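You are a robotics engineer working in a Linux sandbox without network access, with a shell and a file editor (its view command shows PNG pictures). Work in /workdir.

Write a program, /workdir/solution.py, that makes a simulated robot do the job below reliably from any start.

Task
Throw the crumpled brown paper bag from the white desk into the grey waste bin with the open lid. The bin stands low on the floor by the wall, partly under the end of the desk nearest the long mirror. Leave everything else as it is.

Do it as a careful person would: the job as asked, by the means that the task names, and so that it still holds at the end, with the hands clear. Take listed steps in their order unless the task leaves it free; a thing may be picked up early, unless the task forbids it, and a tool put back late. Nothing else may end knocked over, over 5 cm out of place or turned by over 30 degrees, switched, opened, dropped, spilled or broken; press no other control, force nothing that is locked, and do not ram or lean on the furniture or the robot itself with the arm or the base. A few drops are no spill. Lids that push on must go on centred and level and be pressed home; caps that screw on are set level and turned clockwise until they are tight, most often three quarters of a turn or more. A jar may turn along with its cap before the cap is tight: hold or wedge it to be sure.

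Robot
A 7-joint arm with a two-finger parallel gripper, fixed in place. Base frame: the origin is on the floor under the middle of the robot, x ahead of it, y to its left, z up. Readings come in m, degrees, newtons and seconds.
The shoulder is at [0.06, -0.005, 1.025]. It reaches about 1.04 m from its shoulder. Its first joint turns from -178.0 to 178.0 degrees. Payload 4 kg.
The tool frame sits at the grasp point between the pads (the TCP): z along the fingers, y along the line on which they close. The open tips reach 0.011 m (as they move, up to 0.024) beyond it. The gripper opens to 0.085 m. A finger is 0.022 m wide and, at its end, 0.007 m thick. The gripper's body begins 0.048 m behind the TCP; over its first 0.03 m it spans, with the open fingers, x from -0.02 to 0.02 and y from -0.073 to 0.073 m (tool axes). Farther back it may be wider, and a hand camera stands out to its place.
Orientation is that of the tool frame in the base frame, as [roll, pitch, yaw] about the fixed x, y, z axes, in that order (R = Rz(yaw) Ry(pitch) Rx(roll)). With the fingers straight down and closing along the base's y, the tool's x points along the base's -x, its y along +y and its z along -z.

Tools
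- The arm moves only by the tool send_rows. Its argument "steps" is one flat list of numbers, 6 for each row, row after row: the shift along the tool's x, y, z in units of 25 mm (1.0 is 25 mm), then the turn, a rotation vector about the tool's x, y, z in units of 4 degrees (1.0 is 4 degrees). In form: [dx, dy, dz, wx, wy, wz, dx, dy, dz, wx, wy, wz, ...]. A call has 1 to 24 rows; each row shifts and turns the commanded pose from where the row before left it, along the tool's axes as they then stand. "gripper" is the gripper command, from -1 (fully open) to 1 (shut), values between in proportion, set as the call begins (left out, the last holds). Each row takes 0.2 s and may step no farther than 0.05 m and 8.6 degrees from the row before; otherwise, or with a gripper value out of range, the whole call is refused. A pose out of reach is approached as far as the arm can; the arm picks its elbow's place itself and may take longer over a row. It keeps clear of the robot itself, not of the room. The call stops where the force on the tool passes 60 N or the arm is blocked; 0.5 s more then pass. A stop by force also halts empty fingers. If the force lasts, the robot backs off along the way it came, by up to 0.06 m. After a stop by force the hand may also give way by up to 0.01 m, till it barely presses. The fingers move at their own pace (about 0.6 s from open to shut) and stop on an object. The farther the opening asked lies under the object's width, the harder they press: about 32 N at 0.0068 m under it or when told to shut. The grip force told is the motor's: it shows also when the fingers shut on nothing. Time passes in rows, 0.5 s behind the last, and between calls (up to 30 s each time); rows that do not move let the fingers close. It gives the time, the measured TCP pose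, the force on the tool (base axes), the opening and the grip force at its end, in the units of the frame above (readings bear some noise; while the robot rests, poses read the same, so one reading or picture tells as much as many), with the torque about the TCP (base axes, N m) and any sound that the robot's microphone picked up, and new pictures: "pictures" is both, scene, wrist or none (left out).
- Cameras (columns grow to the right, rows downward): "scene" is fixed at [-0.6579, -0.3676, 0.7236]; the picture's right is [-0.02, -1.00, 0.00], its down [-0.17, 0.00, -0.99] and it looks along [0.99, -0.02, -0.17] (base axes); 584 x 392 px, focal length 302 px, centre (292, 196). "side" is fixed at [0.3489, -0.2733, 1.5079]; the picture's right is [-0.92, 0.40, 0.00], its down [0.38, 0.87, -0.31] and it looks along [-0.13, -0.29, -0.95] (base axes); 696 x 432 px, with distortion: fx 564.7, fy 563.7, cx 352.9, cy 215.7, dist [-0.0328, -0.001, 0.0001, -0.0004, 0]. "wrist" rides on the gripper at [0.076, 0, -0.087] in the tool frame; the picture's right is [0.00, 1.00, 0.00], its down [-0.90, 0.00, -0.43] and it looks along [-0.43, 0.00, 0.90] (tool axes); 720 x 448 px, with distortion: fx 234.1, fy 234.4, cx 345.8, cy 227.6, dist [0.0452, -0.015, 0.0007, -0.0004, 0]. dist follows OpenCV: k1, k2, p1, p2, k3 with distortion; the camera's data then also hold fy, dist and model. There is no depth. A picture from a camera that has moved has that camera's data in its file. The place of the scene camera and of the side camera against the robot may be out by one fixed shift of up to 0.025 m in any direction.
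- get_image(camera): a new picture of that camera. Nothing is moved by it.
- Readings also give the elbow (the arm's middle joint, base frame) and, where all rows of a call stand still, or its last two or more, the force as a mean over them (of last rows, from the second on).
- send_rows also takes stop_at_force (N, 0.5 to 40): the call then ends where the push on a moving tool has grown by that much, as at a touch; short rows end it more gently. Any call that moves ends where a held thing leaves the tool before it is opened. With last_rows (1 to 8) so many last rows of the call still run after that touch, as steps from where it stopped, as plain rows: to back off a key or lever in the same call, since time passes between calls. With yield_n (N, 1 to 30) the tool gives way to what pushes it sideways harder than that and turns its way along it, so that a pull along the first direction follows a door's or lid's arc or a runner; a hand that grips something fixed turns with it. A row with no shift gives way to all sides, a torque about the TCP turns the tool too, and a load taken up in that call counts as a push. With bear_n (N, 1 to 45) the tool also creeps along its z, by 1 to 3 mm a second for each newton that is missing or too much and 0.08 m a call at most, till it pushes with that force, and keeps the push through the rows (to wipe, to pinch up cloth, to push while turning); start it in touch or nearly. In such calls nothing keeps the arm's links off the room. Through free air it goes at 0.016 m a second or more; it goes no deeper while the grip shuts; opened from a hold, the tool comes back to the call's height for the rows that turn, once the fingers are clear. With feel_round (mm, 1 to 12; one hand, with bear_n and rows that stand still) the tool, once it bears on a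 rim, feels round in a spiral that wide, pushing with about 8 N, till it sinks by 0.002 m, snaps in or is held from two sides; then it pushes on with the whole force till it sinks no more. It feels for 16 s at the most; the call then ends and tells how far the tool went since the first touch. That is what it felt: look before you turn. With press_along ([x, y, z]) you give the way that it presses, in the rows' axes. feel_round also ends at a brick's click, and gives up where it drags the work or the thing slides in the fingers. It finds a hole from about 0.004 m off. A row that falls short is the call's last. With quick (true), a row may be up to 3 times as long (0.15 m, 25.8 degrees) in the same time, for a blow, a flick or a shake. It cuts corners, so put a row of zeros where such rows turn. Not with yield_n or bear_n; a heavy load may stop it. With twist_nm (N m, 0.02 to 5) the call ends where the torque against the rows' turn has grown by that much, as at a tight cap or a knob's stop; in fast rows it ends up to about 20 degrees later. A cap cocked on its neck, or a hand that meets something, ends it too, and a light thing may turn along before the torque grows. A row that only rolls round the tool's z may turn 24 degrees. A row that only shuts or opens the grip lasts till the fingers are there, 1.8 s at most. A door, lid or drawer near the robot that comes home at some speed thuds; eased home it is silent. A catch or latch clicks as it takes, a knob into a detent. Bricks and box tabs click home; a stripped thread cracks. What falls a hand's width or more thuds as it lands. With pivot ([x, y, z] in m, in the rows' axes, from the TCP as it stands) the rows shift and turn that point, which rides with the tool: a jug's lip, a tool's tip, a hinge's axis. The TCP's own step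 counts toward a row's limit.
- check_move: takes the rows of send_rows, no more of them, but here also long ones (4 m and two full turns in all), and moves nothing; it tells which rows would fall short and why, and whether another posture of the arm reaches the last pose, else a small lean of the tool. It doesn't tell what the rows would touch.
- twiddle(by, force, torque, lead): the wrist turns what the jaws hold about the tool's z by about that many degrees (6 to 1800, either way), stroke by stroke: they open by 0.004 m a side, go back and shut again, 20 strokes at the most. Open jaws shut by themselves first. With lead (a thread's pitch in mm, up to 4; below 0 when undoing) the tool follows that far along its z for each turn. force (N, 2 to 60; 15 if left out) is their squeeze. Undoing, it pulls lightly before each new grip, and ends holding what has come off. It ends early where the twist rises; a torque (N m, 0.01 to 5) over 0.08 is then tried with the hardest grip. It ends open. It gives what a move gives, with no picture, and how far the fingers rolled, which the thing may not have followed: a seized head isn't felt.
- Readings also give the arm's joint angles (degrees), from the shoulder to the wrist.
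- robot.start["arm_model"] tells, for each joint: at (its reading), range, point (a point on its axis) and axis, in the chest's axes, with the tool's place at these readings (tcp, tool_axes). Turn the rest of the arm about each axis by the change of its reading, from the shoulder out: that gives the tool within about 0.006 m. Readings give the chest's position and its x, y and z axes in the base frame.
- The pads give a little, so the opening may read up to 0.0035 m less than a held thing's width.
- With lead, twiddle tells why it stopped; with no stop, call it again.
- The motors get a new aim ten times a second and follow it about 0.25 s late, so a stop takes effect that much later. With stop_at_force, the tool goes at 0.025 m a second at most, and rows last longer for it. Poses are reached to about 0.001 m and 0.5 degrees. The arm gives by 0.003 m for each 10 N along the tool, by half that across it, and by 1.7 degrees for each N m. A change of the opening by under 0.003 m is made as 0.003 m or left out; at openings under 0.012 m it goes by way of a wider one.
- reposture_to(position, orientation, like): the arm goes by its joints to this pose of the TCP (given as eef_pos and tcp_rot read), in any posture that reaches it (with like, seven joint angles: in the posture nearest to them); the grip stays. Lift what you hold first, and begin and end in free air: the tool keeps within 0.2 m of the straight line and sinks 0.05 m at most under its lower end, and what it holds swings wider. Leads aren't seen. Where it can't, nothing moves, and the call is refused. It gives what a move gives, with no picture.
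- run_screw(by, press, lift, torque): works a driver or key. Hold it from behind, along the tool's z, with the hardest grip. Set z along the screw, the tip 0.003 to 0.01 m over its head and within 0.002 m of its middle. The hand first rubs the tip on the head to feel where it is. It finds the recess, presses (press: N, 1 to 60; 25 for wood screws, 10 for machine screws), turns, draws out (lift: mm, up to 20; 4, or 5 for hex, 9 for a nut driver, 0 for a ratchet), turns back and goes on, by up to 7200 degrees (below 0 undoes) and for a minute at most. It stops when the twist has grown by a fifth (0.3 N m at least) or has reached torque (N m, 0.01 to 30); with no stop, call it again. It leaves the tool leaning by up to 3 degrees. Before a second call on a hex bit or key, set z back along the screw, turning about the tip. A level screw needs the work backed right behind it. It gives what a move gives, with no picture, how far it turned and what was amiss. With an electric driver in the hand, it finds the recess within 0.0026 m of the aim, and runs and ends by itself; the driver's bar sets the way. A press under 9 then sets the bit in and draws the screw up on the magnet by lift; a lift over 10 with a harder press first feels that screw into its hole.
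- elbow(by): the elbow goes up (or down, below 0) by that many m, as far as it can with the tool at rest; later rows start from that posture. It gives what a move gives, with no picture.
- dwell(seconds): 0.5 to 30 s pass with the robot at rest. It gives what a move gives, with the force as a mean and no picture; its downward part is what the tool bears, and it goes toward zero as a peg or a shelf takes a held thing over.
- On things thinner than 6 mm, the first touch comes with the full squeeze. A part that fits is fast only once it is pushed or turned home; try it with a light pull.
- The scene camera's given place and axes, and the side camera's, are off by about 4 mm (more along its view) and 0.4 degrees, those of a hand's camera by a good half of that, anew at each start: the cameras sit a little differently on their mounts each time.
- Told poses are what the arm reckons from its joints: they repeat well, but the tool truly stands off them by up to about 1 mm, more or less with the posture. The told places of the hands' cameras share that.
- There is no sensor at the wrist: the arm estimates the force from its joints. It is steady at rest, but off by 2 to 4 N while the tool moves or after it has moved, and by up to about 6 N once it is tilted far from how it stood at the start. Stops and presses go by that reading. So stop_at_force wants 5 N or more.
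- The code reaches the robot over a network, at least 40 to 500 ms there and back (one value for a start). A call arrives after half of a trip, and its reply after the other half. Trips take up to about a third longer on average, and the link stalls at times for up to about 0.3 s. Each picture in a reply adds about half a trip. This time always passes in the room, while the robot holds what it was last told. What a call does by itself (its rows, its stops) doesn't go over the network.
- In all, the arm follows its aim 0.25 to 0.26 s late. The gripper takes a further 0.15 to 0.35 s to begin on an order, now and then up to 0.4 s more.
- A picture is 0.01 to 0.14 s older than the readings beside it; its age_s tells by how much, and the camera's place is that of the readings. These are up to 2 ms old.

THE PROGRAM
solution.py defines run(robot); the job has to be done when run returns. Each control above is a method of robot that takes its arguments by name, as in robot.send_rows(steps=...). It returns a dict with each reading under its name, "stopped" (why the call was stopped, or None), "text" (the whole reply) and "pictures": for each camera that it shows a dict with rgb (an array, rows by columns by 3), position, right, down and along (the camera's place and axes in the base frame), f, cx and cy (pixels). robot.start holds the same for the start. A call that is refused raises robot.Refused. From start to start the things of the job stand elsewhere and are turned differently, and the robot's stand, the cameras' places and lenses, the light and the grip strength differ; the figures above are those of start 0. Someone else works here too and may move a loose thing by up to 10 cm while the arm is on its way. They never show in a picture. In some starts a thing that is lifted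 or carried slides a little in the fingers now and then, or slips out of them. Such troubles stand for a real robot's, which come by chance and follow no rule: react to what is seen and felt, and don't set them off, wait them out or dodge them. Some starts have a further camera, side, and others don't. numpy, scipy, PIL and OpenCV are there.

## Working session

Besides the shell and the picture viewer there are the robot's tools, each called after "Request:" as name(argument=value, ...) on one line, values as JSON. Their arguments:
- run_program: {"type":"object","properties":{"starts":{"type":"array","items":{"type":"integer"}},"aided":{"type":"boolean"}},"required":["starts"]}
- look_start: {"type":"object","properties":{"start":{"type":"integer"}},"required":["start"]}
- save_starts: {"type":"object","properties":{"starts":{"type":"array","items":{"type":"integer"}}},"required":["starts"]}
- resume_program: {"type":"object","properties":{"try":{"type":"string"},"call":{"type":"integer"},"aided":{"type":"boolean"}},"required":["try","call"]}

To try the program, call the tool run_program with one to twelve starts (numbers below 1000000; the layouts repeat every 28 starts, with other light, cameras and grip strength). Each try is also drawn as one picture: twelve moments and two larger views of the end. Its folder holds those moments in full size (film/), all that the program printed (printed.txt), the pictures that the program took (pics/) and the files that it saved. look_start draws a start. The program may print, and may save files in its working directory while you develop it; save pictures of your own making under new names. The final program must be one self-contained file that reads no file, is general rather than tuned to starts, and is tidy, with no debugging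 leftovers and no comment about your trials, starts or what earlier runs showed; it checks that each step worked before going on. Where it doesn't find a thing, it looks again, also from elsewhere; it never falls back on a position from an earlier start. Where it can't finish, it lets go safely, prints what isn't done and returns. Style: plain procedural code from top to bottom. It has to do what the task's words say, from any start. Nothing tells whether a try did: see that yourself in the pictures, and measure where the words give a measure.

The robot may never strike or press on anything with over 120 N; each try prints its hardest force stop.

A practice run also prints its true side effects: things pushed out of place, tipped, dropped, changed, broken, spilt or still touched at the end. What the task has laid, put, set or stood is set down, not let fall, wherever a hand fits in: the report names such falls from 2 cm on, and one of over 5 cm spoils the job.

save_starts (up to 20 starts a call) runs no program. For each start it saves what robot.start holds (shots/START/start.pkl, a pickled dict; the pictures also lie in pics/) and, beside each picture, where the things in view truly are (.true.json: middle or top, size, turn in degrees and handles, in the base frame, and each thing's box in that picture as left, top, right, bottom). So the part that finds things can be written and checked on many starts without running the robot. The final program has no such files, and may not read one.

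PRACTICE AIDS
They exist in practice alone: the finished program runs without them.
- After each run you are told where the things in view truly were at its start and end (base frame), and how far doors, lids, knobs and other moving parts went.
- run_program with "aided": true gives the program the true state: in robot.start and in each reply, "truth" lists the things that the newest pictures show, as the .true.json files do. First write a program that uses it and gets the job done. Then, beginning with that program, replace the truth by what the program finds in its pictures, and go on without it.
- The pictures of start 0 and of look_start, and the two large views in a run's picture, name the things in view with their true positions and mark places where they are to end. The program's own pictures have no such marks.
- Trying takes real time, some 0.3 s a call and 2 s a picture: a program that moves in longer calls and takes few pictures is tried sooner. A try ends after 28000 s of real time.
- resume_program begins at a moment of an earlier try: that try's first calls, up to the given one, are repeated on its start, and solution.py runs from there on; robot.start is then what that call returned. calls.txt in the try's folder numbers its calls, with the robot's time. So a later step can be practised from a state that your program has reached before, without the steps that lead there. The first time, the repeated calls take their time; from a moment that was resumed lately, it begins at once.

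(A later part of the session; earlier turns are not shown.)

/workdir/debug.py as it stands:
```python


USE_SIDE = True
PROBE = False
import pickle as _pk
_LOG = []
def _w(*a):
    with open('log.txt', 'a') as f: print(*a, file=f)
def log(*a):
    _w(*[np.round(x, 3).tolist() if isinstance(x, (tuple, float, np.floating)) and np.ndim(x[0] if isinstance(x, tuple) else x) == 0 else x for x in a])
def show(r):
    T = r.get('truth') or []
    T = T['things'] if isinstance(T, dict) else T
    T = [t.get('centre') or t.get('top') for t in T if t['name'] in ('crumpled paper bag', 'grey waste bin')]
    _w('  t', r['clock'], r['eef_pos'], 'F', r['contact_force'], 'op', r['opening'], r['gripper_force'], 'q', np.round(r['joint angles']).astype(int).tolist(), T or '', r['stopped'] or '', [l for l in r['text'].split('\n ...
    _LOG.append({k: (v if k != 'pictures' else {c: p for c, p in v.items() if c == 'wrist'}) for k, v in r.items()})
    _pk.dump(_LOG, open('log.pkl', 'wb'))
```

View /workdir/runs/012_start322/film.png

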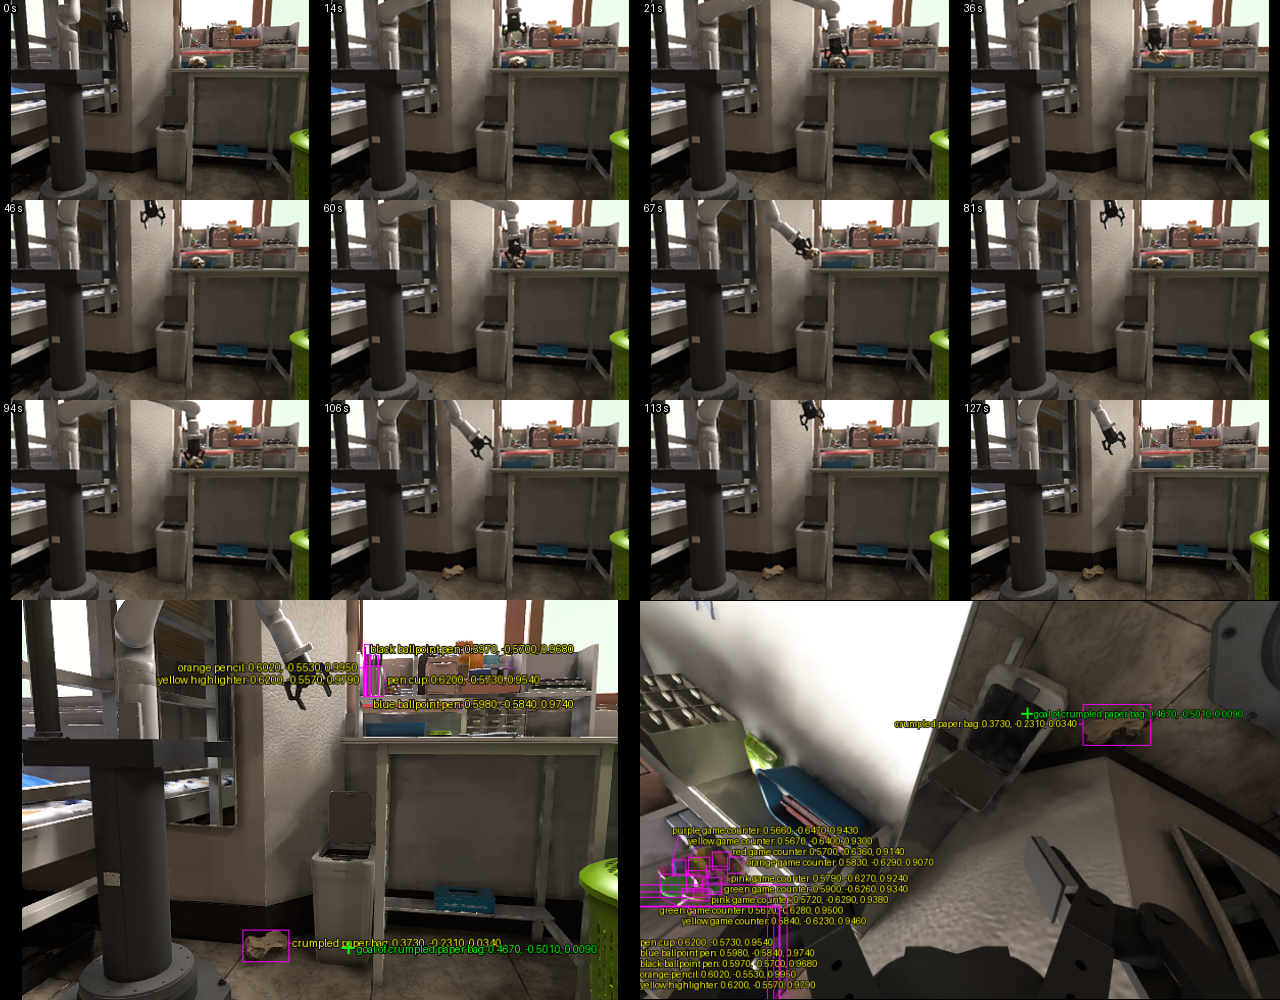

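```bash
cd /workdir && cat build.sh && cat head.py && cat vision.py
```

```text
cat head.py vision.py motion.py debug.py > solution.py
if [ -n "$1" ]; then cat inject.py >> solution.py; echo "MODE = '$1'" >> solution.py; fi
python3 -c "import solution"
"""Throw the crumpled paper bag from the white desk into the waste bin under the desk's end.

Places are reckoned in a desk frame that is found in the pictures: its origin is on the floor under
the desk's free corner, x runs along the desk's end toward the wall, y points out from that end and
z is up, so the desk top covers x > 0, y < 0. A level frame is written (x, y, yaw in degrees).
"""
import cv2
import numpy as np
from scipy.spatial.transform import Rotation

# Sizes of the things (m).
DESK_HEIGHT = 0.75
DESK_FREE_DEPTH = 0.345     # from the desk's front edge to the shelf that stands on it
BAG_HALF_HEIGHT = 0.035
RIM_HEIGHT = 0.365
MOUTH = (0.193, 0.165)      # the bin's opening: from button to hinge, and across

# The arm (m).
SHOULDER = np.array([0.06, 0.0, 1.025])
WRIST_TO_TCP = 0.31
EASY_REACH = 0.69           # from shoulder to wrist, with the elbow still bent
CAMERA = np.array([0.076, 0.0, -0.087])     # in the tool frame

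LOOKOUT = (0.08, 0.1, 1.0)  # in the desk frame: the hand camera sees desk, bag and bin from here
LANE = 0.068                # how far from the desk's end the hand goes up and down with the bag (m)
WIDE_LANE = 0.09            # the same with open fingers
STILL = [0.0] * 6


# ---------------------------------------------------------------- geometry

def about_z(degrees):
    return Rotation.from_euler("z", degrees, degrees=True).as_matrix()


def to_base(frame, points):
    return np.asarray(points, float) @ about_z(frame[2]).T + [frame[0], frame[1], 0.0]


def to_frame(frame, points):
    return (np.asarray(points, float) - [frame[0], frame[1], 0.0]) @ about_z(frame[2])


def wrap(angle, period):
    return (angle + period / 2) % period - period / 2


def apart(one, other):
    return float(np.hypot(one[0] - other[0], one[1] - other[1]))


def bearing(start, end):
    return float(np.degrees(np.arctan2(end[1] - start[1], end[0] - start[0])))


def tool_pose(reading):
    axes = Rotation.from_euler("xyz", reading["tcp_rot"], degrees=True).as_matrix()
    return np.array(reading["eef_pos"], float), axes


def tool_axes(yaw, lean=0.0, toward=0.0):
    """Fingers down and camera behind, as seen along yaw; then the wrist leans toward a bearing."""
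    tilt = Rotation.from_rotvec(about_z(toward)[:, 1] * np.radians(lean)).as_matrix()
    return tilt @ about_z(yaw) @ np.diag([-1.0, 1.0, -1.0])


# ---------------------------------------------------------------- pictures

def project(picture, points):
    """Pixel columns and rows of base-frame points, and which of them lie in the picture."""
    axes = np.array([picture["right"], picture["down"], picture["along"]], float)
    local = (points - np.asarray(picture["position"])) @ axes.T
    depth = np.maximum(local[..., 2], 1e-3)
    x, y = np.clip(local[..., 0] / depth, -2, 2), np.clip(local[..., 1] / depth, -2, 2)
    k1, k2, p1, p2, k3 = picture.get("dist", np.zeros(5))
    r2 = x * x + y * y
    gain = 1 + r2 * (k1 + r2 * (k2 + r2 * k3))
    col = picture["cx"] + picture["f"] * (x * gain + 2 * p1 * x * y + p2 * (r2 + 2 * x * x))
    row = picture["cy"] + picture.get("fy", picture["f"]) * (y * gain + p1 * (r2 + 2 * y * y) + 2 * p2 * x * y)
    height, width = picture["rgb"].shape[:2]
    inside = (col >= 0) & (col <= width - 1) & (row >= 0) & (row <= height - 1)
    return col.astype(np.float32), row.astype(np.float32), inside & (depth > 1e-3) & (r2 < 3.5)


def outline_mask(picture, points):
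    col, row, _ = project(picture, points)
    mask = np.zeros(picture["rgb"].shape[:2], np.uint8)
    return cv2.fillPoly(mask, [np.c_[col, row].astype(np.int32)], 1) > 0


def wrist_picture(reading):
    """The wrist picture, with a mask of what the gripper hides."""
    picture = dict(reading["pictures"]["wrist"])
    tcp, axes = tool_pose(reading)
    half = reading["opening"] / 2
    tip = 0.028 - 0.3 * half
    finger = [(half - 0.012, -0.046), (half - 0.007, tip), (half + 0.014, tip), (half + 0.015, -0.02),
              (half + 0.035, -0.03), (0.082, -0.06), (0.082, -0.095)]
    outline = finger + [(-y, z) for y, z in reversed(finger)]
    picture["hidden"] = outline_mask(picture, tcp + np.array([(0.013, y, z) for y, z in outline]) @ axes.T)
    return picture


def plan_view(picture, frame, xs, ys, z):
    """The picture laid on the level plane at height z (rows: xs, columns: ys), and where it is valid."""
    points = np.stack(np.broadcast_arrays(xs[:, None], ys[None, :], z), axis=-1)
    col, row, seen = project(picture, to_base(frame, points))
    if "hidden" in picture:
        seen &= cv2.remap(picture["hidden"].astype(np.uint8), col, row, cv2.INTER_NEAREST) == 0
    return cv2.remap(picture["rgb"].astype(np.float32), col, row, cv2.INTER_LINEAR), seen


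def warmth(rgb):
    """How much redder than blue a colour is: about 0 for white and grey, about 0.17 for brown paper."""
    rgb = np.asarray(rgb, np.float32)
    return (rgb[..., 0] - rgb[..., 2]) / (rgb.sum(axis=-1) + 10)


def disc(radius):
    return cv2.getStructuringElement(cv2.MORPH_ELLIPSE, (2 * radius + 1, 2 * radius + 1))


def window_sum(image, rows, cols):
    """For each pixel, the sum over the given ranges of row and column offsets."""
    pad = max(np.abs(rows + cols)) + 1
    total = cv2.integral(np.pad(image.astype(np.float32), pad), sdepth=cv2.CV_64F)
    height, width = image.shape
    corners = [total[pad + r:pad + r + height, pad + c:pad + c + width] for r in rows for c in cols]
    return corners[0] - corners[1] - corners[2] + corners[3]


def best_frame(scores, picture, guess, span, cell, turns):
    """The level frame near the guess that a scoring function likes best, and its score."""
    ticks = np.arange(-span, span, cell)
    found = []
    for turn in turns:
        trial = (guess[0], guess[1], guess[2] + turn)
        score = scores(picture, trial, ticks, cell)
        i, j = np.unravel_index(score.argmax(), score.shape)
        x, y, _ = to_base(trial, [ticks[i], ticks[j], 0.0])
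        found.append((float(score[i, j]), (x, y, wrap(trial[2], 360))))
    score, frame = max(found)
    return frame, score


# ---------------------------------------------------------------- finding the desk and the bin

def corner_scores(picture, frame, ticks, cell):
    """How well each point suits the white desk's corner, with darker floor beyond both edges (up to 1)."""
    view, seen = plan_view(picture, frame, ticks, ticks, DESK_HEIGHT)
    white = view.min(axis=2)
    gap, length, start = round(0.012 / cell), round(0.3 / cell), round(0.015 / cell)
    edges = []
    for axis, inward in ((1, gap), (0, -gap)):
        inner, outer = np.roll(white, inward, axis), np.roll(white, -inward, axis)
        valid = np.roll(seen, inward, axis) & np.roll(seen, -inward, axis)
        edges.append(np.clip((inner - 1.3 * outer - 30) / 80, -0.3, 1) * valid)
    along = window_sum(edges[0], (start, length), (0, 1)) + window_sum(edges[1], (0, 1), (-length, -start))
    beyond = window_sum(edges[0].clip(0), (-length // 3, -gap), (0, 1))
    beyond += window_sum(edges[1].clip(0), (0, 1), (gap, length // 3))
    return cv2.blur((along / 2 - beyond) / (length - start), (2 * gap - 1, 2 * gap - 1))


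def mouth_scores(picture, frame, ticks, cell):
    """How well each point suits the middle of the bin's dark opening within its light rim (up to 0.8)."""
    view, seen = plan_view(picture, frame, ticks, ticks, RIM_HEIGHT)
    light = np.log(view.mean(axis=2) + 8)
    gap, deep = max(1, round(0.006 / cell)), round(0.03 / cell)
    half = [round(size / 2 / cell) for size in MOUTH]
    sides = []
    for axis in (0, 1):
        reach = half[1 - axis] - round(0.015 / cell)
        for sign in (-1, 1):
            shifts = [-sign * gap, sign * gap, sign * deep]
            rim, near, far = (np.roll(light, shift, axis) for shift in shifts)
            rim_seen, near_seen, far_seen = (np.roll(seen, shift, axis) for shift in shifts)
            step = (np.tanh(2 * (rim - near)) + np.tanh(2 * (rim - np.where(far_seen, far, near)))) / 2
            across, along = (sign * half[axis], sign * half[axis] + 1), (-reach, reach + 1)
            window = (across, along) if axis == 0 else (along, across)
            sides.append(window_sum((step - 0.2) * rim_seen * near_seen, *window) / (2 * reach + 1))
    return np.mean(sides, axis=0)


def corner_and_mouth_scores(picture, frame, ticks, cell):
    """The corner's score plus that of the best opening along the desk's end."""
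    strip = np.ones((round(0.3 / cell), round(0.1 / cell)), np.uint8)
    mouth = cv2.dilate(mouth_scores(picture, frame, ticks, cell), strip, anchor=(round(0.03 / cell), 0))
    return corner_scores(picture, frame, ticks, cell) + mouth


def spot_desk(picture):
    """A rough desk frame from any view that shows the desk's end and the bin."""
    below = (picture["position"][0], picture["position"][1], 0.0)
    return best_frame(corner_and_mouth_scores, picture, below, 0.9, 0.008, np.arange(0, 360, 4))


def find_desk(picture, guess):
    rough, _ = best_frame(corner_scores, picture, guess, 0.55, 0.008, np.arange(-15, 16, 3))
    return best_frame(corner_scores, picture, rough, 0.35, 0.003, np.arange(-3, 3.1, 0.5))


def find_bin(picture, guess, radius, swing):
    rough, _ = best_frame(mouth_scores, picture, guess, radius + 0.13, 0.006, np.arange(-swing, swing + 1, 5))
    return best_frame(mouth_scores, picture, rough, 0.14, 0.002, np.arange(-4, 5))


# ---------------------------------------------------------------- finding the bag

def paper_mask(view, top):
    """Where a plan view is warmer than the smoothly shaded top. Shadows and uncreased parts need more warmth."""
    light = cv2.GaussianBlur(np.log(view.mean(axis=2) + 8), (0, 0), 0.7)
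    relief = cv2.GaussianBlur(np.abs(light - cv2.GaussianBlur(light, (0, 0), 2)), (0, 0), 2)
    smooth = relief <= max(0.008, 2 * np.percentile(relief[top], 30))
    warm = warmth(cv2.GaussianBlur(view, (0, 0), 0.8))
    rows, cols = np.indices(warm.shape) / 100
    terms = np.stack([np.ones_like(rows), rows, rows ** 2, cols], axis=-1)
    extra = warm - np.median(warm[top & smooth])
    for limit in (0.06, 0.04, 0.025, 0.015):
        plain = top & smooth & (np.abs(extra) < limit)
        fitted = terms @ np.linalg.lstsq(terms[plain], warm[plain], rcond=None)[0]
        extra = warm - np.clip(fitted, *np.percentile(warm[top & smooth], (3, 97)))
    shade = terms @ np.linalg.lstsq(terms[plain], light[plain], rcond=None)[0] - light
    return extra > 0.03 + 0.03 * smooth + np.clip(0.08 * shade, 0, 0.06)


def find_bag(picture, desk):
    """The frame of the bag on the desk (its middle and long axis), or None."""
    cell, height = 0.002, DESK_HEIGHT + BAG_HALF_HEIGHT
    xs, ys = np.arange(-0.07, DESK_FREE_DEPTH, cell), np.arange(-0.6, 0.07, cell)
    view, seen = plan_view(picture, desk, xs, ys, DESK_HEIGHT)
    top = (xs[:, None] > 0.006) & (ys[None, :] < -0.006) & seen
    if top.sum() < 2000:
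        return None
    paper = seen & paper_mask(view, top)
    if not (paper & top).any():
        return None
    red = view[..., 0]
    paper &= top | (red > 0.85 * np.median(red[paper & top]))      # past the edge, the floor is darker
    paper = cv2.morphologyEx(paper.astype(np.uint8), cv2.MORPH_OPEN, disc(2))
    paper = cv2.morphologyEx(paper, cv2.MORPH_CLOSE, disc(4))
    paper = cv2.morphologyEx(paper, cv2.MORPH_OPEN, disc(5))
    count, labels = cv2.connectedComponents(paper)
    if count < 2:
        return None
    label = 1 + np.bincount(labels[top], minlength=count)[1:].argmax()
    hull = cv2.convexHull(np.argwhere(labels == label).astype(np.int32))
    shape = cv2.moments(hull)

    # The outline lies on the desk top: shrink it toward the camera, up to the bag's middle.
    camera = to_frame(desk, picture["position"])
    shrink = (camera[2] - height) / (camera[2] - DESK_HEIGHT)
    if not 0.005 < shape["m00"] * (cell * shrink) ** 2 < 0.03:
        return None
    shadow = np.array([xs[0], ys[0]]) + cell * np.array([shape["m10"], shape["m01"]]) / shape["m00"]
    slope = (shadow - camera[:2]) / (camera[2] - DESK_HEIGHT)
    middle = camera[:2] + (shadow - camera[:2]) * shrink
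    spread = np.array([[shape["mu20"], shape["mu11"]], [shape["mu11"], shape["mu02"]]]) / shape["m00"]
    spread = spread * (cell * shrink) ** 2 - np.outer(slope, slope) * BAG_HALF_HEIGHT ** 2 / 4
    turn = np.degrees(np.arctan2(2 * spread[0, 1], spread[0, 0] - spread[1, 1])) / 2
    x, y, _ = to_base(desk, [*middle, 0.0])
    return x, y, desk[2] + turn


def picture_past_bag(reading):
    """The wrist picture, with the held bag added to what is hidden."""
    picture = wrist_picture(reading)
    tcp, axes = tool_pose(reading)
    patch = np.array([(0.012, -0.012, 0.0), (0.012, 0.012, 0.0), (0.04, 0.015, 0.0), (0.04, -0.015, 0.0)])
    warm = warmth(cv2.GaussianBlur(picture["rgb"], (0, 0), 1.5))
    paper = warm > np.median(warm[outline_mask(picture, tcp + patch @ axes.T)]) - 0.035
    paper = cv2.morphologyEx(paper.astype(np.uint8), cv2.MORPH_OPEN, disc(3))
    picture["hidden"] |= cv2.dilate(paper, disc(5)) > 0
    return picture


def paper_in_bin(reading, mouth):
    """The area (m^2) of brown paper that shows on the bin's bottom through its opening."""
    picture = wrist_picture(reading)
    corners = np.array([(-1, -1), (-1, 1), (1, 1), (1, -1)]) * (np.array(MOUTH) / 2 - 0.015)
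    opening = outline_mask(picture, to_base(mouth, np.c_[corners, np.full(4, RIM_HEIGHT)]))
    picture["hidden"] |= ~opening
    cell = 0.004
    xs, ys = np.arange(-0.13, 0.13, cell), np.arange(-0.11, 0.11, cell)
    view, seen = plan_view(picture, mouth, xs, ys, 0.06)
    warm = warmth(cv2.GaussianBlur(view, (0, 0), 1.5))
    liner = np.percentile(warmth(cv2.GaussianBlur(picture["rgb"], (0, 0), 2))[~picture["hidden"]], 30)
    return float((seen & (warm > liner + 0.07)).sum() * cell ** 2)
```

```bash
cd /workdir && cat motion.py && cat debug.py && cat inject.py
```

```text
# ---------------------------------------------------------------- moving

def with_picture(robot, reading):
    if "wrist" in reading.get("pictures", {}):
        return reading
    return {**reading, "pictures": robot.get_image(camera="wrist")["pictures"]}


def move(robot, reading, poses, look=False, step=0.035, **options):
    """Go in straight lines through the poses (place, axes). With look, the reading has a wrist picture."""
    place, axes = tool_pose(reading)
    rows = []
    for next_place, next_axes in poses:
        shift = next_place - place
        turn = Rotation.from_matrix(axes.T @ next_axes).as_rotvec()
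        count = max(1, int(np.ceil(max(np.linalg.norm(shift) / step, np.degrees(np.linalg.norm(turn)) / 6))))
        for k in range(count):
            now = axes @ Rotation.from_rotvec(turn * k / count).as_matrix()
            rows.append([*(now.T @ shift / count / 0.025), *(np.degrees(turn) / count / 4)])
        place, axes = next_place, next_axes
    if look:
        rows.append(STILL)
    while rows:
        batch, rows = rows[:24], rows[24:]
        if look and not rows:
            options["pictures"] = "wrist"
        reading = robot.send_rows(steps=[float(value) for row in batch for value in row], **options)
        show(reading)
        if reading["stopped"]:
            break
    return with_picture(robot, reading) if look else reading


def arrived(reading, pose, tolerance=0.015):
    return np.linalg.norm(tool_pose(reading)[0] - pose[0]) < tolerance


def set_grip(robot, command):
    reading = robot.send_rows(steps=STILL, gripper=command, pictures="wrist")
    show(reading)
    return reading


def holding(reading):
    return 0.004 < reading["opening"] < 0.06 and reading["gripper_force"] > 5


def below_desk(reading):
    return reading["eef_pos"][2] < DESK_HEIGHT


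# ---------------------------------------------------------------- poses

def lean_bearing(desk, place):
    """Leaning toward the shoulder keeps the arm in one upright plane, between the desk and the wall."""
    return desk[2] + np.clip(wrap(bearing(place, SHOULDER) - desk[2], 360), 100, 140)


def desk_pose(desk, place, lean, yaw=0.0):
    place = to_base(desk, place)
    return place, tool_axes(desk[2] + yaw, lean, lean_bearing(desk, place))


def bin_pose(desk, mouth, place, yaw=0.0):
    """A pose at the bin; with no yaw, a held bag lies along the opening."""
    place = to_base(mouth, place)
    return place, tool_axes(mouth[2] + yaw, 30.0, lean_bearing(desk, place))


def lane_pose(desk, mouth, z, out=LANE):
    """A pose over the part of the bin that is clear of the desk."""
    x, y, _ = to_frame(desk, to_base(mouth, [-0.025, 0.0, 0.0]))
    return desk_pose(desk, [x, max(y, out), z], 30.0, mouth[2] - desk[2])


def peek_pose(desk, mouth, back, out, lean):
    """At the desk's end and leaning far sideways, the camera sees the bin past both the desk and a held bag."""
    x = np.clip(to_frame(desk, [mouth[0], mouth[1], 0.0])[0] - back, 0.06, 0.2 - back)
    toward = lean_bearing(desk, to_base(desk, [x, 0.0, 0.0]))
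    axes = tool_axes(toward - 100, lean, toward)
    camera = about_z(desk[2]).T @ axes @ CAMERA
    return to_base(desk, [x, out - camera[1], DESK_HEIGHT + 0.1]), axes


def grasp_pose(bag, back=0.0):
    """Jaws across the bag's waist, leaning just enough to be within easy reach; back draws the hand away."""
    middle = np.array([bag[0], bag[1], DESK_HEIGHT + BAG_HALF_HEIGHT - 0.003])
    outward = bearing(SHOULDER, bag)
    yaw = outward + max(80 + wrap(bag[2] - outward - 80, 180), 12)      # within the last joint's range
    for lean in np.arange(0, 45):
        axes = tool_axes(yaw, lean, outward + 180)
        if np.linalg.norm(middle - WRIST_TO_TCP * axes[:, 2] - SHOULDER) < EASY_REACH:
            break
    middle[2] += max(0.0, 0.05 * np.sin(np.radians(lean)) - 0.015)
    return middle - back * axes[:, 2], axes


def way_up(reading, desk):
    """Poses that bring the hand out from under the desk, or up from its top, into free air."""
    place, axes = tool_pose(reading)
    x, y, z = to_frame(desk, place)
    if not below_desk(reading):
        return [(to_base(desk, [x, y, max(z, DESK_HEIGHT + 0.12)]), axes)]
    out = max(y, LANE if holding(reading) else WIDE_LANE)
    stops = [(x, y, max(z, RIM_HEIGHT + 0.1)), (x - 0.02, out, max(z, RIM_HEIGHT + 0.24)),
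             (min(x - 0.03, 0.15), out, DESK_HEIGHT + 0.12)]
    return [(to_base(desk, stop), axes) for stop in stops]


# ---------------------------------------------------------------- the steps of the job

def face_desk(robot, reading, desk):
    """Draw the hand in and face the desk's end with the elbow on top, where it is clear of the wall."""
    facing = bearing(SHOULDER, to_base(desk, LOOKOUT))
    place = about_z(facing) @ [0.34, 0.0, 1.0] + SHOULDER * [1, 1, 0]
    axes = tool_axes(desk[2])
    angles = Rotation.from_matrix(axes).as_euler("xyz", degrees=True)
    posture = [facing, 10.0, 0.0, 105.0, 0.0, 65.0, float(wrap(desk[2] - facing - 180, 360))]
    for _ in range(2):
        try:
            reading = robot.reposture_to(position=place.tolist(), orientation=angles.tolist(), like=posture)
            show(reading)
            break
        except robot.Refused:
            log("refused")
            reading = move(robot, reading, [(place, axes)])
    return with_picture(robot, reading)


def locate_desk(robot):
    """Find the desk's end in two views, then measure it from the lookout. Returns (reading, desk)."""
    reading = robot.start
    place, axes = tool_pose(reading)
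    inward = np.append((SHOULDER - place)[:2], 0.0)
    drawn_in = place + 0.05 * inward / np.linalg.norm(inward) + [0.0, 0.0, 0.05]
    for glance in (None, (0, 0, 0), (-20, 0, 0), (0, -20, 0), (20, 0, 0), (0, 15, 0)):
        if glance is not None:
            turn = Rotation.from_euler("xyz", glance, degrees=True).as_matrix()
            reading = move(robot, reading, [(drawn_in, turn @ axes)], look=True)
        guess, score = spot_desk(wrist_picture(reading))
        log("spot", guess, score)
        if score < 1.0 and "side" in reading["pictures"] and USE_SIDE:
            guess, score = max((guess, score), spot_desk(reading["pictures"]["side"]), key=lambda found: found[1])
        if score < 0.75:
            continue
        reading = face_desk(robot, reading, guess)
        desk, score = spot_desk(wrist_picture(reading))
        log("spot", desk, score)
        if apart(desk, guess) > 0.1 or abs(wrap(desk[2] - guess[2], 360)) > 15:
            continue
        reading = move(robot, reading, [desk_pose(desk, LOOKOUT, 10)], look=True)
        desk, score = find_desk(wrist_picture(reading), desk)
        log("desk", desk, score)
        if score > 0.5:
            return reading, desk
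    return reading, None


def return_to_lookout(robot, reading, desk):
    """Go back to the lookout and raise the elbow, which drifts toward the wall as the hand turns to and fro."""
    reading = move(robot, reading, way_up(reading, desk) + [desk_pose(desk, LOOKOUT, 10)])
    if abs(reading["joint angles"][2]) > 5:
        reading = robot.elbow(by=0.1)
        show(reading)
    return with_picture(robot, reading)


def trusted(mouth, score, earlier):
    """A clear sighting of the bin's opening counts, and so does a faint one that agrees with an earlier one."""
    return score > 0.45 or (score > 0.25 and any(apart(mouth, other) < 0.025 for other in earlier))


def locate_bin(robot, reading, desk):
    """Find the bin's opening with the empty hand, from ever lower beside the desk. Returns (reading, mouth)."""
    guess = (*to_base(desk, [0.15, 0.03, 0.0])[:2], desk[2])
    earlier = []
    for place in (None, [0.1, 0.13, 0.87], [0.03, 0.15, 0.7]):
        if place is not None:
            reading = move(robot, reading, [desk_pose(desk, place, 15)], look=True)
        mouth, score = find_bin(wrist_picture(reading), guess, 0.25, 35)
        log("bin", mouth, score)
        if trusted(mouth, score, earlier):
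            return reading, mouth
        earlier.append(mouth)
    return reading, None


def locate_bag(robot, reading, desk):
    """Find the bag on the desk, if need be from several places over it. Returns (reading, bag)."""
    for place in (None, [0.12, -0.02, 1.0], [0.18, -0.12, 0.96]):
        if place is not None:
            reading = move(robot, reading, way_up(reading, desk) + [desk_pose(desk, place, 20)], look=True)
        bag = None if below_desk(reading) else find_bag(wrist_picture(reading), desk)
        log("bag", bag)
        if bag is not None:
            break
    return reading, bag


def pick_bag(robot, reading, desk, bag):
    """Close in on the bag until it is seen right under the jaws, pinch it and lift it. Returns (reading, bag)."""
    reading = move(robot, reading, way_up(reading, desk) + [grasp_pose(bag, 0.14)], look=True)
    for attempt in range(5):
        seen = find_bag(wrist_picture(reading), desk)
        log("bag", seen)
        if seen is None:
            return reading, bag
        settled, bag = attempt > 0 and apart(seen, bag) < 0.012, seen
        if settled:
            break
        reading = move(robot, reading, [grasp_pose(bag, 0.09)], look=True)
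    else:
        return reading, bag
    reading = move(robot, reading, [grasp_pose(bag, 0.06)])
    reading = move(robot, reading, [grasp_pose(bag)], step=0.005, stop_at_force=20, look=True)
    seen = find_bag(wrist_picture(reading), desk)
    log("jaws", seen and apart(seen, bag))
    if seen is not None and apart(seen, bag) < 0.045 and arrived(reading, grasp_pose(bag), 0.025):
        reading = set_grip(robot, 1)
    if holding(reading):
        reading = move(robot, reading, [grasp_pose(bag, 0.07)], step=0.02)
    return reading, bag


def sight_bin(robot, reading, desk, mouth):
    """Find the bin's opening anew with the bag in the hand. Returns (reading, mouth)."""
    earlier = [mouth]
    for back, out, lean in ((0.0, 0.055, 46), (0.03, 0.04, 52), (0.06, 0.09, 52)):
        reading = move(robot, reading, [peek_pose(desk, mouth, back, out, lean)], look=True)
        if not holding(reading):
            break
        seen, score = find_bin(picture_past_bag(reading), mouth, 0.13, 25)
        log("bin", seen, score)
        if trusted(seen, score, earlier):
            return reading, seen
        earlier.append(seen)
    return reading, None


def carry_to_bin(robot, reading, desk, mouth):
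    """Bring the bag down into the bin's opening. Returns (reading, mouth, whether the bag is held there)."""
    for attempt in range(2):
        reading, seen = sight_bin(robot, reading, desk, mouth)
        if seen is None:
            break
        confirmed, mouth = attempt > 0 and apart(seen, mouth) < 0.015, seen
        over = bin_pose(desk, mouth, [-0.02, 0.015, RIM_HEIGHT + 0.12])
        lane = [lane_pose(desk, mouth, DESK_HEIGHT + 0.07), lane_pose(desk, mouth, DESK_HEIGHT - 0.07)]
        reading = move(robot, reading, lane + [over], look=True)
        if holding(reading) and arrived(reading, over):
            seen, score = find_bin(picture_past_bag(reading), mouth, 0.0, 5)
            log("bin", seen, score)
            if confirmed or apart(seen, mouth) < 0.025:
                goal = bin_pose(desk, mouth, [-0.005, 0.005, RIM_HEIGHT + 0.04])
                reading = move(robot, reading, [goal], step=0.01, stop_at_force=12)
                if holding(reading) and arrived(reading, goal, 0.03):
                    return reading, mouth, True
        if not holding(reading):
            break
        reading = move(robot, reading, way_up(reading, desk))
    return reading, mouth, False


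def put_back(robot, reading, desk, bag):
    """Bring a held bag down onto the desk, near where it was taken and well in from the edges."""
    x, y, _ = to_frame(desk, [bag[0], bag[1], 0.0])
    spot = (*to_base(desk, [np.clip(x, 0.1, 0.2), min(y, -0.12), 0.0])[:2], bag[2])
    reading = move(robot, reading, way_up(reading, desk) + [grasp_pose(spot, 0.06)])
    return move(robot, reading, [grasp_pose(spot)], step=0.005, stop_at_force=10)


def look_into_bin(robot, reading, desk, mouth):
    """Look down through the opening with the open hand. Returns (reading, whether the bag lies inside)."""
    heights = [z for z in (DESK_HEIGHT + 0.15, DESK_HEIGHT - 0.12) if z < reading["eef_pos"][2]]
    poses = [lane_pose(desk, mouth, z, WIDE_LANE) for z in heights]
    for place, yaw in (([0.01, 0.01, RIM_HEIGHT + 0.11], 10.0), ([0.0, -0.01, RIM_HEIGHT + 0.13], 25.0)):
        reading = move(robot, reading, poses + [bin_pose(desk, mouth, place, yaw)], look=True)
        poses = []
        if reading["opening"] < 0.06:
            reading = set_grip(robot, -1)
        log("inbin", paper_in_bin(reading, mouth))
        if 0.003 < paper_in_bin(reading, mouth) < 0.03:     # a bag stuck in the opening would look larger
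            return reading, True
    return reading, False


def run(robot):
    reading, desk = locate_desk(robot)
    if desk is None:
        print("Not done: the desk's end was not found, so the bag was not touched.")
        return

    for attempt in range(5):
        if attempt > 0:
            reading = return_to_lookout(robot, reading, desk)
        reading, mouth = locate_bin(robot, reading, desk)
        if mouth is None:
            outcome = "Not done: the bin was not found, so the bag was not thrown into it."
            break

        reading, bag = locate_bag(robot, reading, desk)
        if bag is not None:
            reading, bag = pick_bag(robot, reading, desk, bag)
            log("held", holding(reading))
            there = False
            if holding(reading):
                reading, mouth, there = carry_to_bin(robot, reading, desk, mouth)
                log("there", there)
            if holding(reading) and not there:
                reading = put_back(robot, reading, desk, bag)
            if there or not below_desk(reading):
                reading = set_grip(robot, -1)

        if bag is None or below_desk(reading):
            reading, inside = look_into_bin(robot, reading, desk, mouth)
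            if inside:
                outcome = "Done: the bag lies in the bin."
                break
            if bag is None and attempt > 0:
                outcome = "Not done: the bag is to be seen neither on the desk nor in the bin."
                break
    else:
        outcome = "Not done: the bag could not be brought into the bin."

    move(robot, reading, way_up(reading, desk))
    print(outcome)


USE_SIDE = True
PROBE = False
import pickle as _pk
_LOG = []
def _w(*a):
    with open('log.txt', 'a') as f: print(*a, file=f)
def log(*a):
    _w(*[np.round(x, 3).tolist() if isinstance(x, (tuple, float, np.floating)) and np.ndim(x[0] if isinstance(x, tuple) else x) == 0 else x for x in a])
def show(r):
    T = r.get('truth') or []
    T = T['things'] if isinstance(T, dict) else T
    T = [t.get('centre') or t.get('top') for t in T if t['name'] in ('crumpled paper bag', 'grey waste bin')]
    _w('  t', r['clock'], r['eef_pos'], 'F', r['contact_force'], 'op', r['opening'], r['gripper_force'], 'q', np.round(r['joint angles']).astype(int).tolist(), T or '', r['stopped'] or '', [l for l in r['text'].split('\n') if 'reach' in l or 'sound' in l or 'hear' in l] or '')
    _LOG.append({k: (v if k != 'pictures' else {c: p for c, p in v.items() if c == 'wrist'}) for k, v in r.items()})
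    _pk.dump(_LOG, open('log.pkl', 'wb'))


_run = run
class Faulty:
    def __init__(s, robot, n):
        s.r, s.n, s.last = robot, n, robot.start
    def __getattr__(s, k):
        return getattr(s.r, k)
    def send_rows(s, steps, **o):
        k = len(steps) // 6
        if s.n is not None and holding(s.last) and 'gripper' not in o:
            if k >= s.n:
                o.pop('pictures', None)
                s.n and s.r.send_rows(steps=steps[:6 * s.n], **o)
                s.n = None
                r = s.r.send_rows(steps=STILL * 3, gripper=-0.3)
                log('INJECT slip at', r['eef_pos'])
                r = s.r.send_rows(steps=STILL, gripper=1)
                s.last = r = {**r, 'stopped': 'held thing left'}
                return r
            s.n -= k
        s.last = s.r.send_rows(steps=steps, **o)
        return s.last

_pick = pick_bag
def moved_pick(robot, reading, desk, bag):
    global pick_bag
    pick_bag = _pick
    back = tool_pose(reading)
    reading, bag = _pick(robot, reading, desk, bag)
    a = RNG.uniform(0, 2 * np.pi); t = RNG.uniform(-45, 45)
    new = (bag[0] + 0.095 * np.cos(a), bag[1] + 0.095 * np.sin(a), bag[2] + t)
    log('INJECT move to', tuple(to_frame(desk, [new[0], new[1], 0])), t)
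    reading = move(robot, reading, way_up(reading, desk) + [grasp_pose(new, 0.06)])
    reading = move(robot, reading, [grasp_pose(new)], step=0.005, stop_at_force=10)
    reading = set_grip(robot, -1)
    reading = move(robot, reading, way_up(reading, desk) + [back], look=True)
    return _pick(robot, reading, desk, bag)

def run(robot):
    global RNG, pick_bag
    RNG = np.random.default_rng(int(abs(sum(robot.start['joint angles'])) * 1000))
    if MODE == 'slip':
        n = int(RNG.integers(3, 30)); log('INJECT n', n)
        _run(Faulty(robot, n))
    elif MODE == 'hard':
        # blind peeks for two attempts, then a slip at the peek pose
        global find_bin
        real, count = find_bin, [0]
        f = Faulty(robot, None)
        def blind(p, g, radius, swing):
            m, s = real(p, g, radius, swing)
            if radius == 0.13:
                count[0] += 1
                log('true score', s)
                if count[0] <= 6: return m, 0.0
                if count[0] == 7: f.n = 0
            return m, s
        find_bin = blind
        _run(f)
    else:
        pick_bag = moved_pick
        _run(robot)
```

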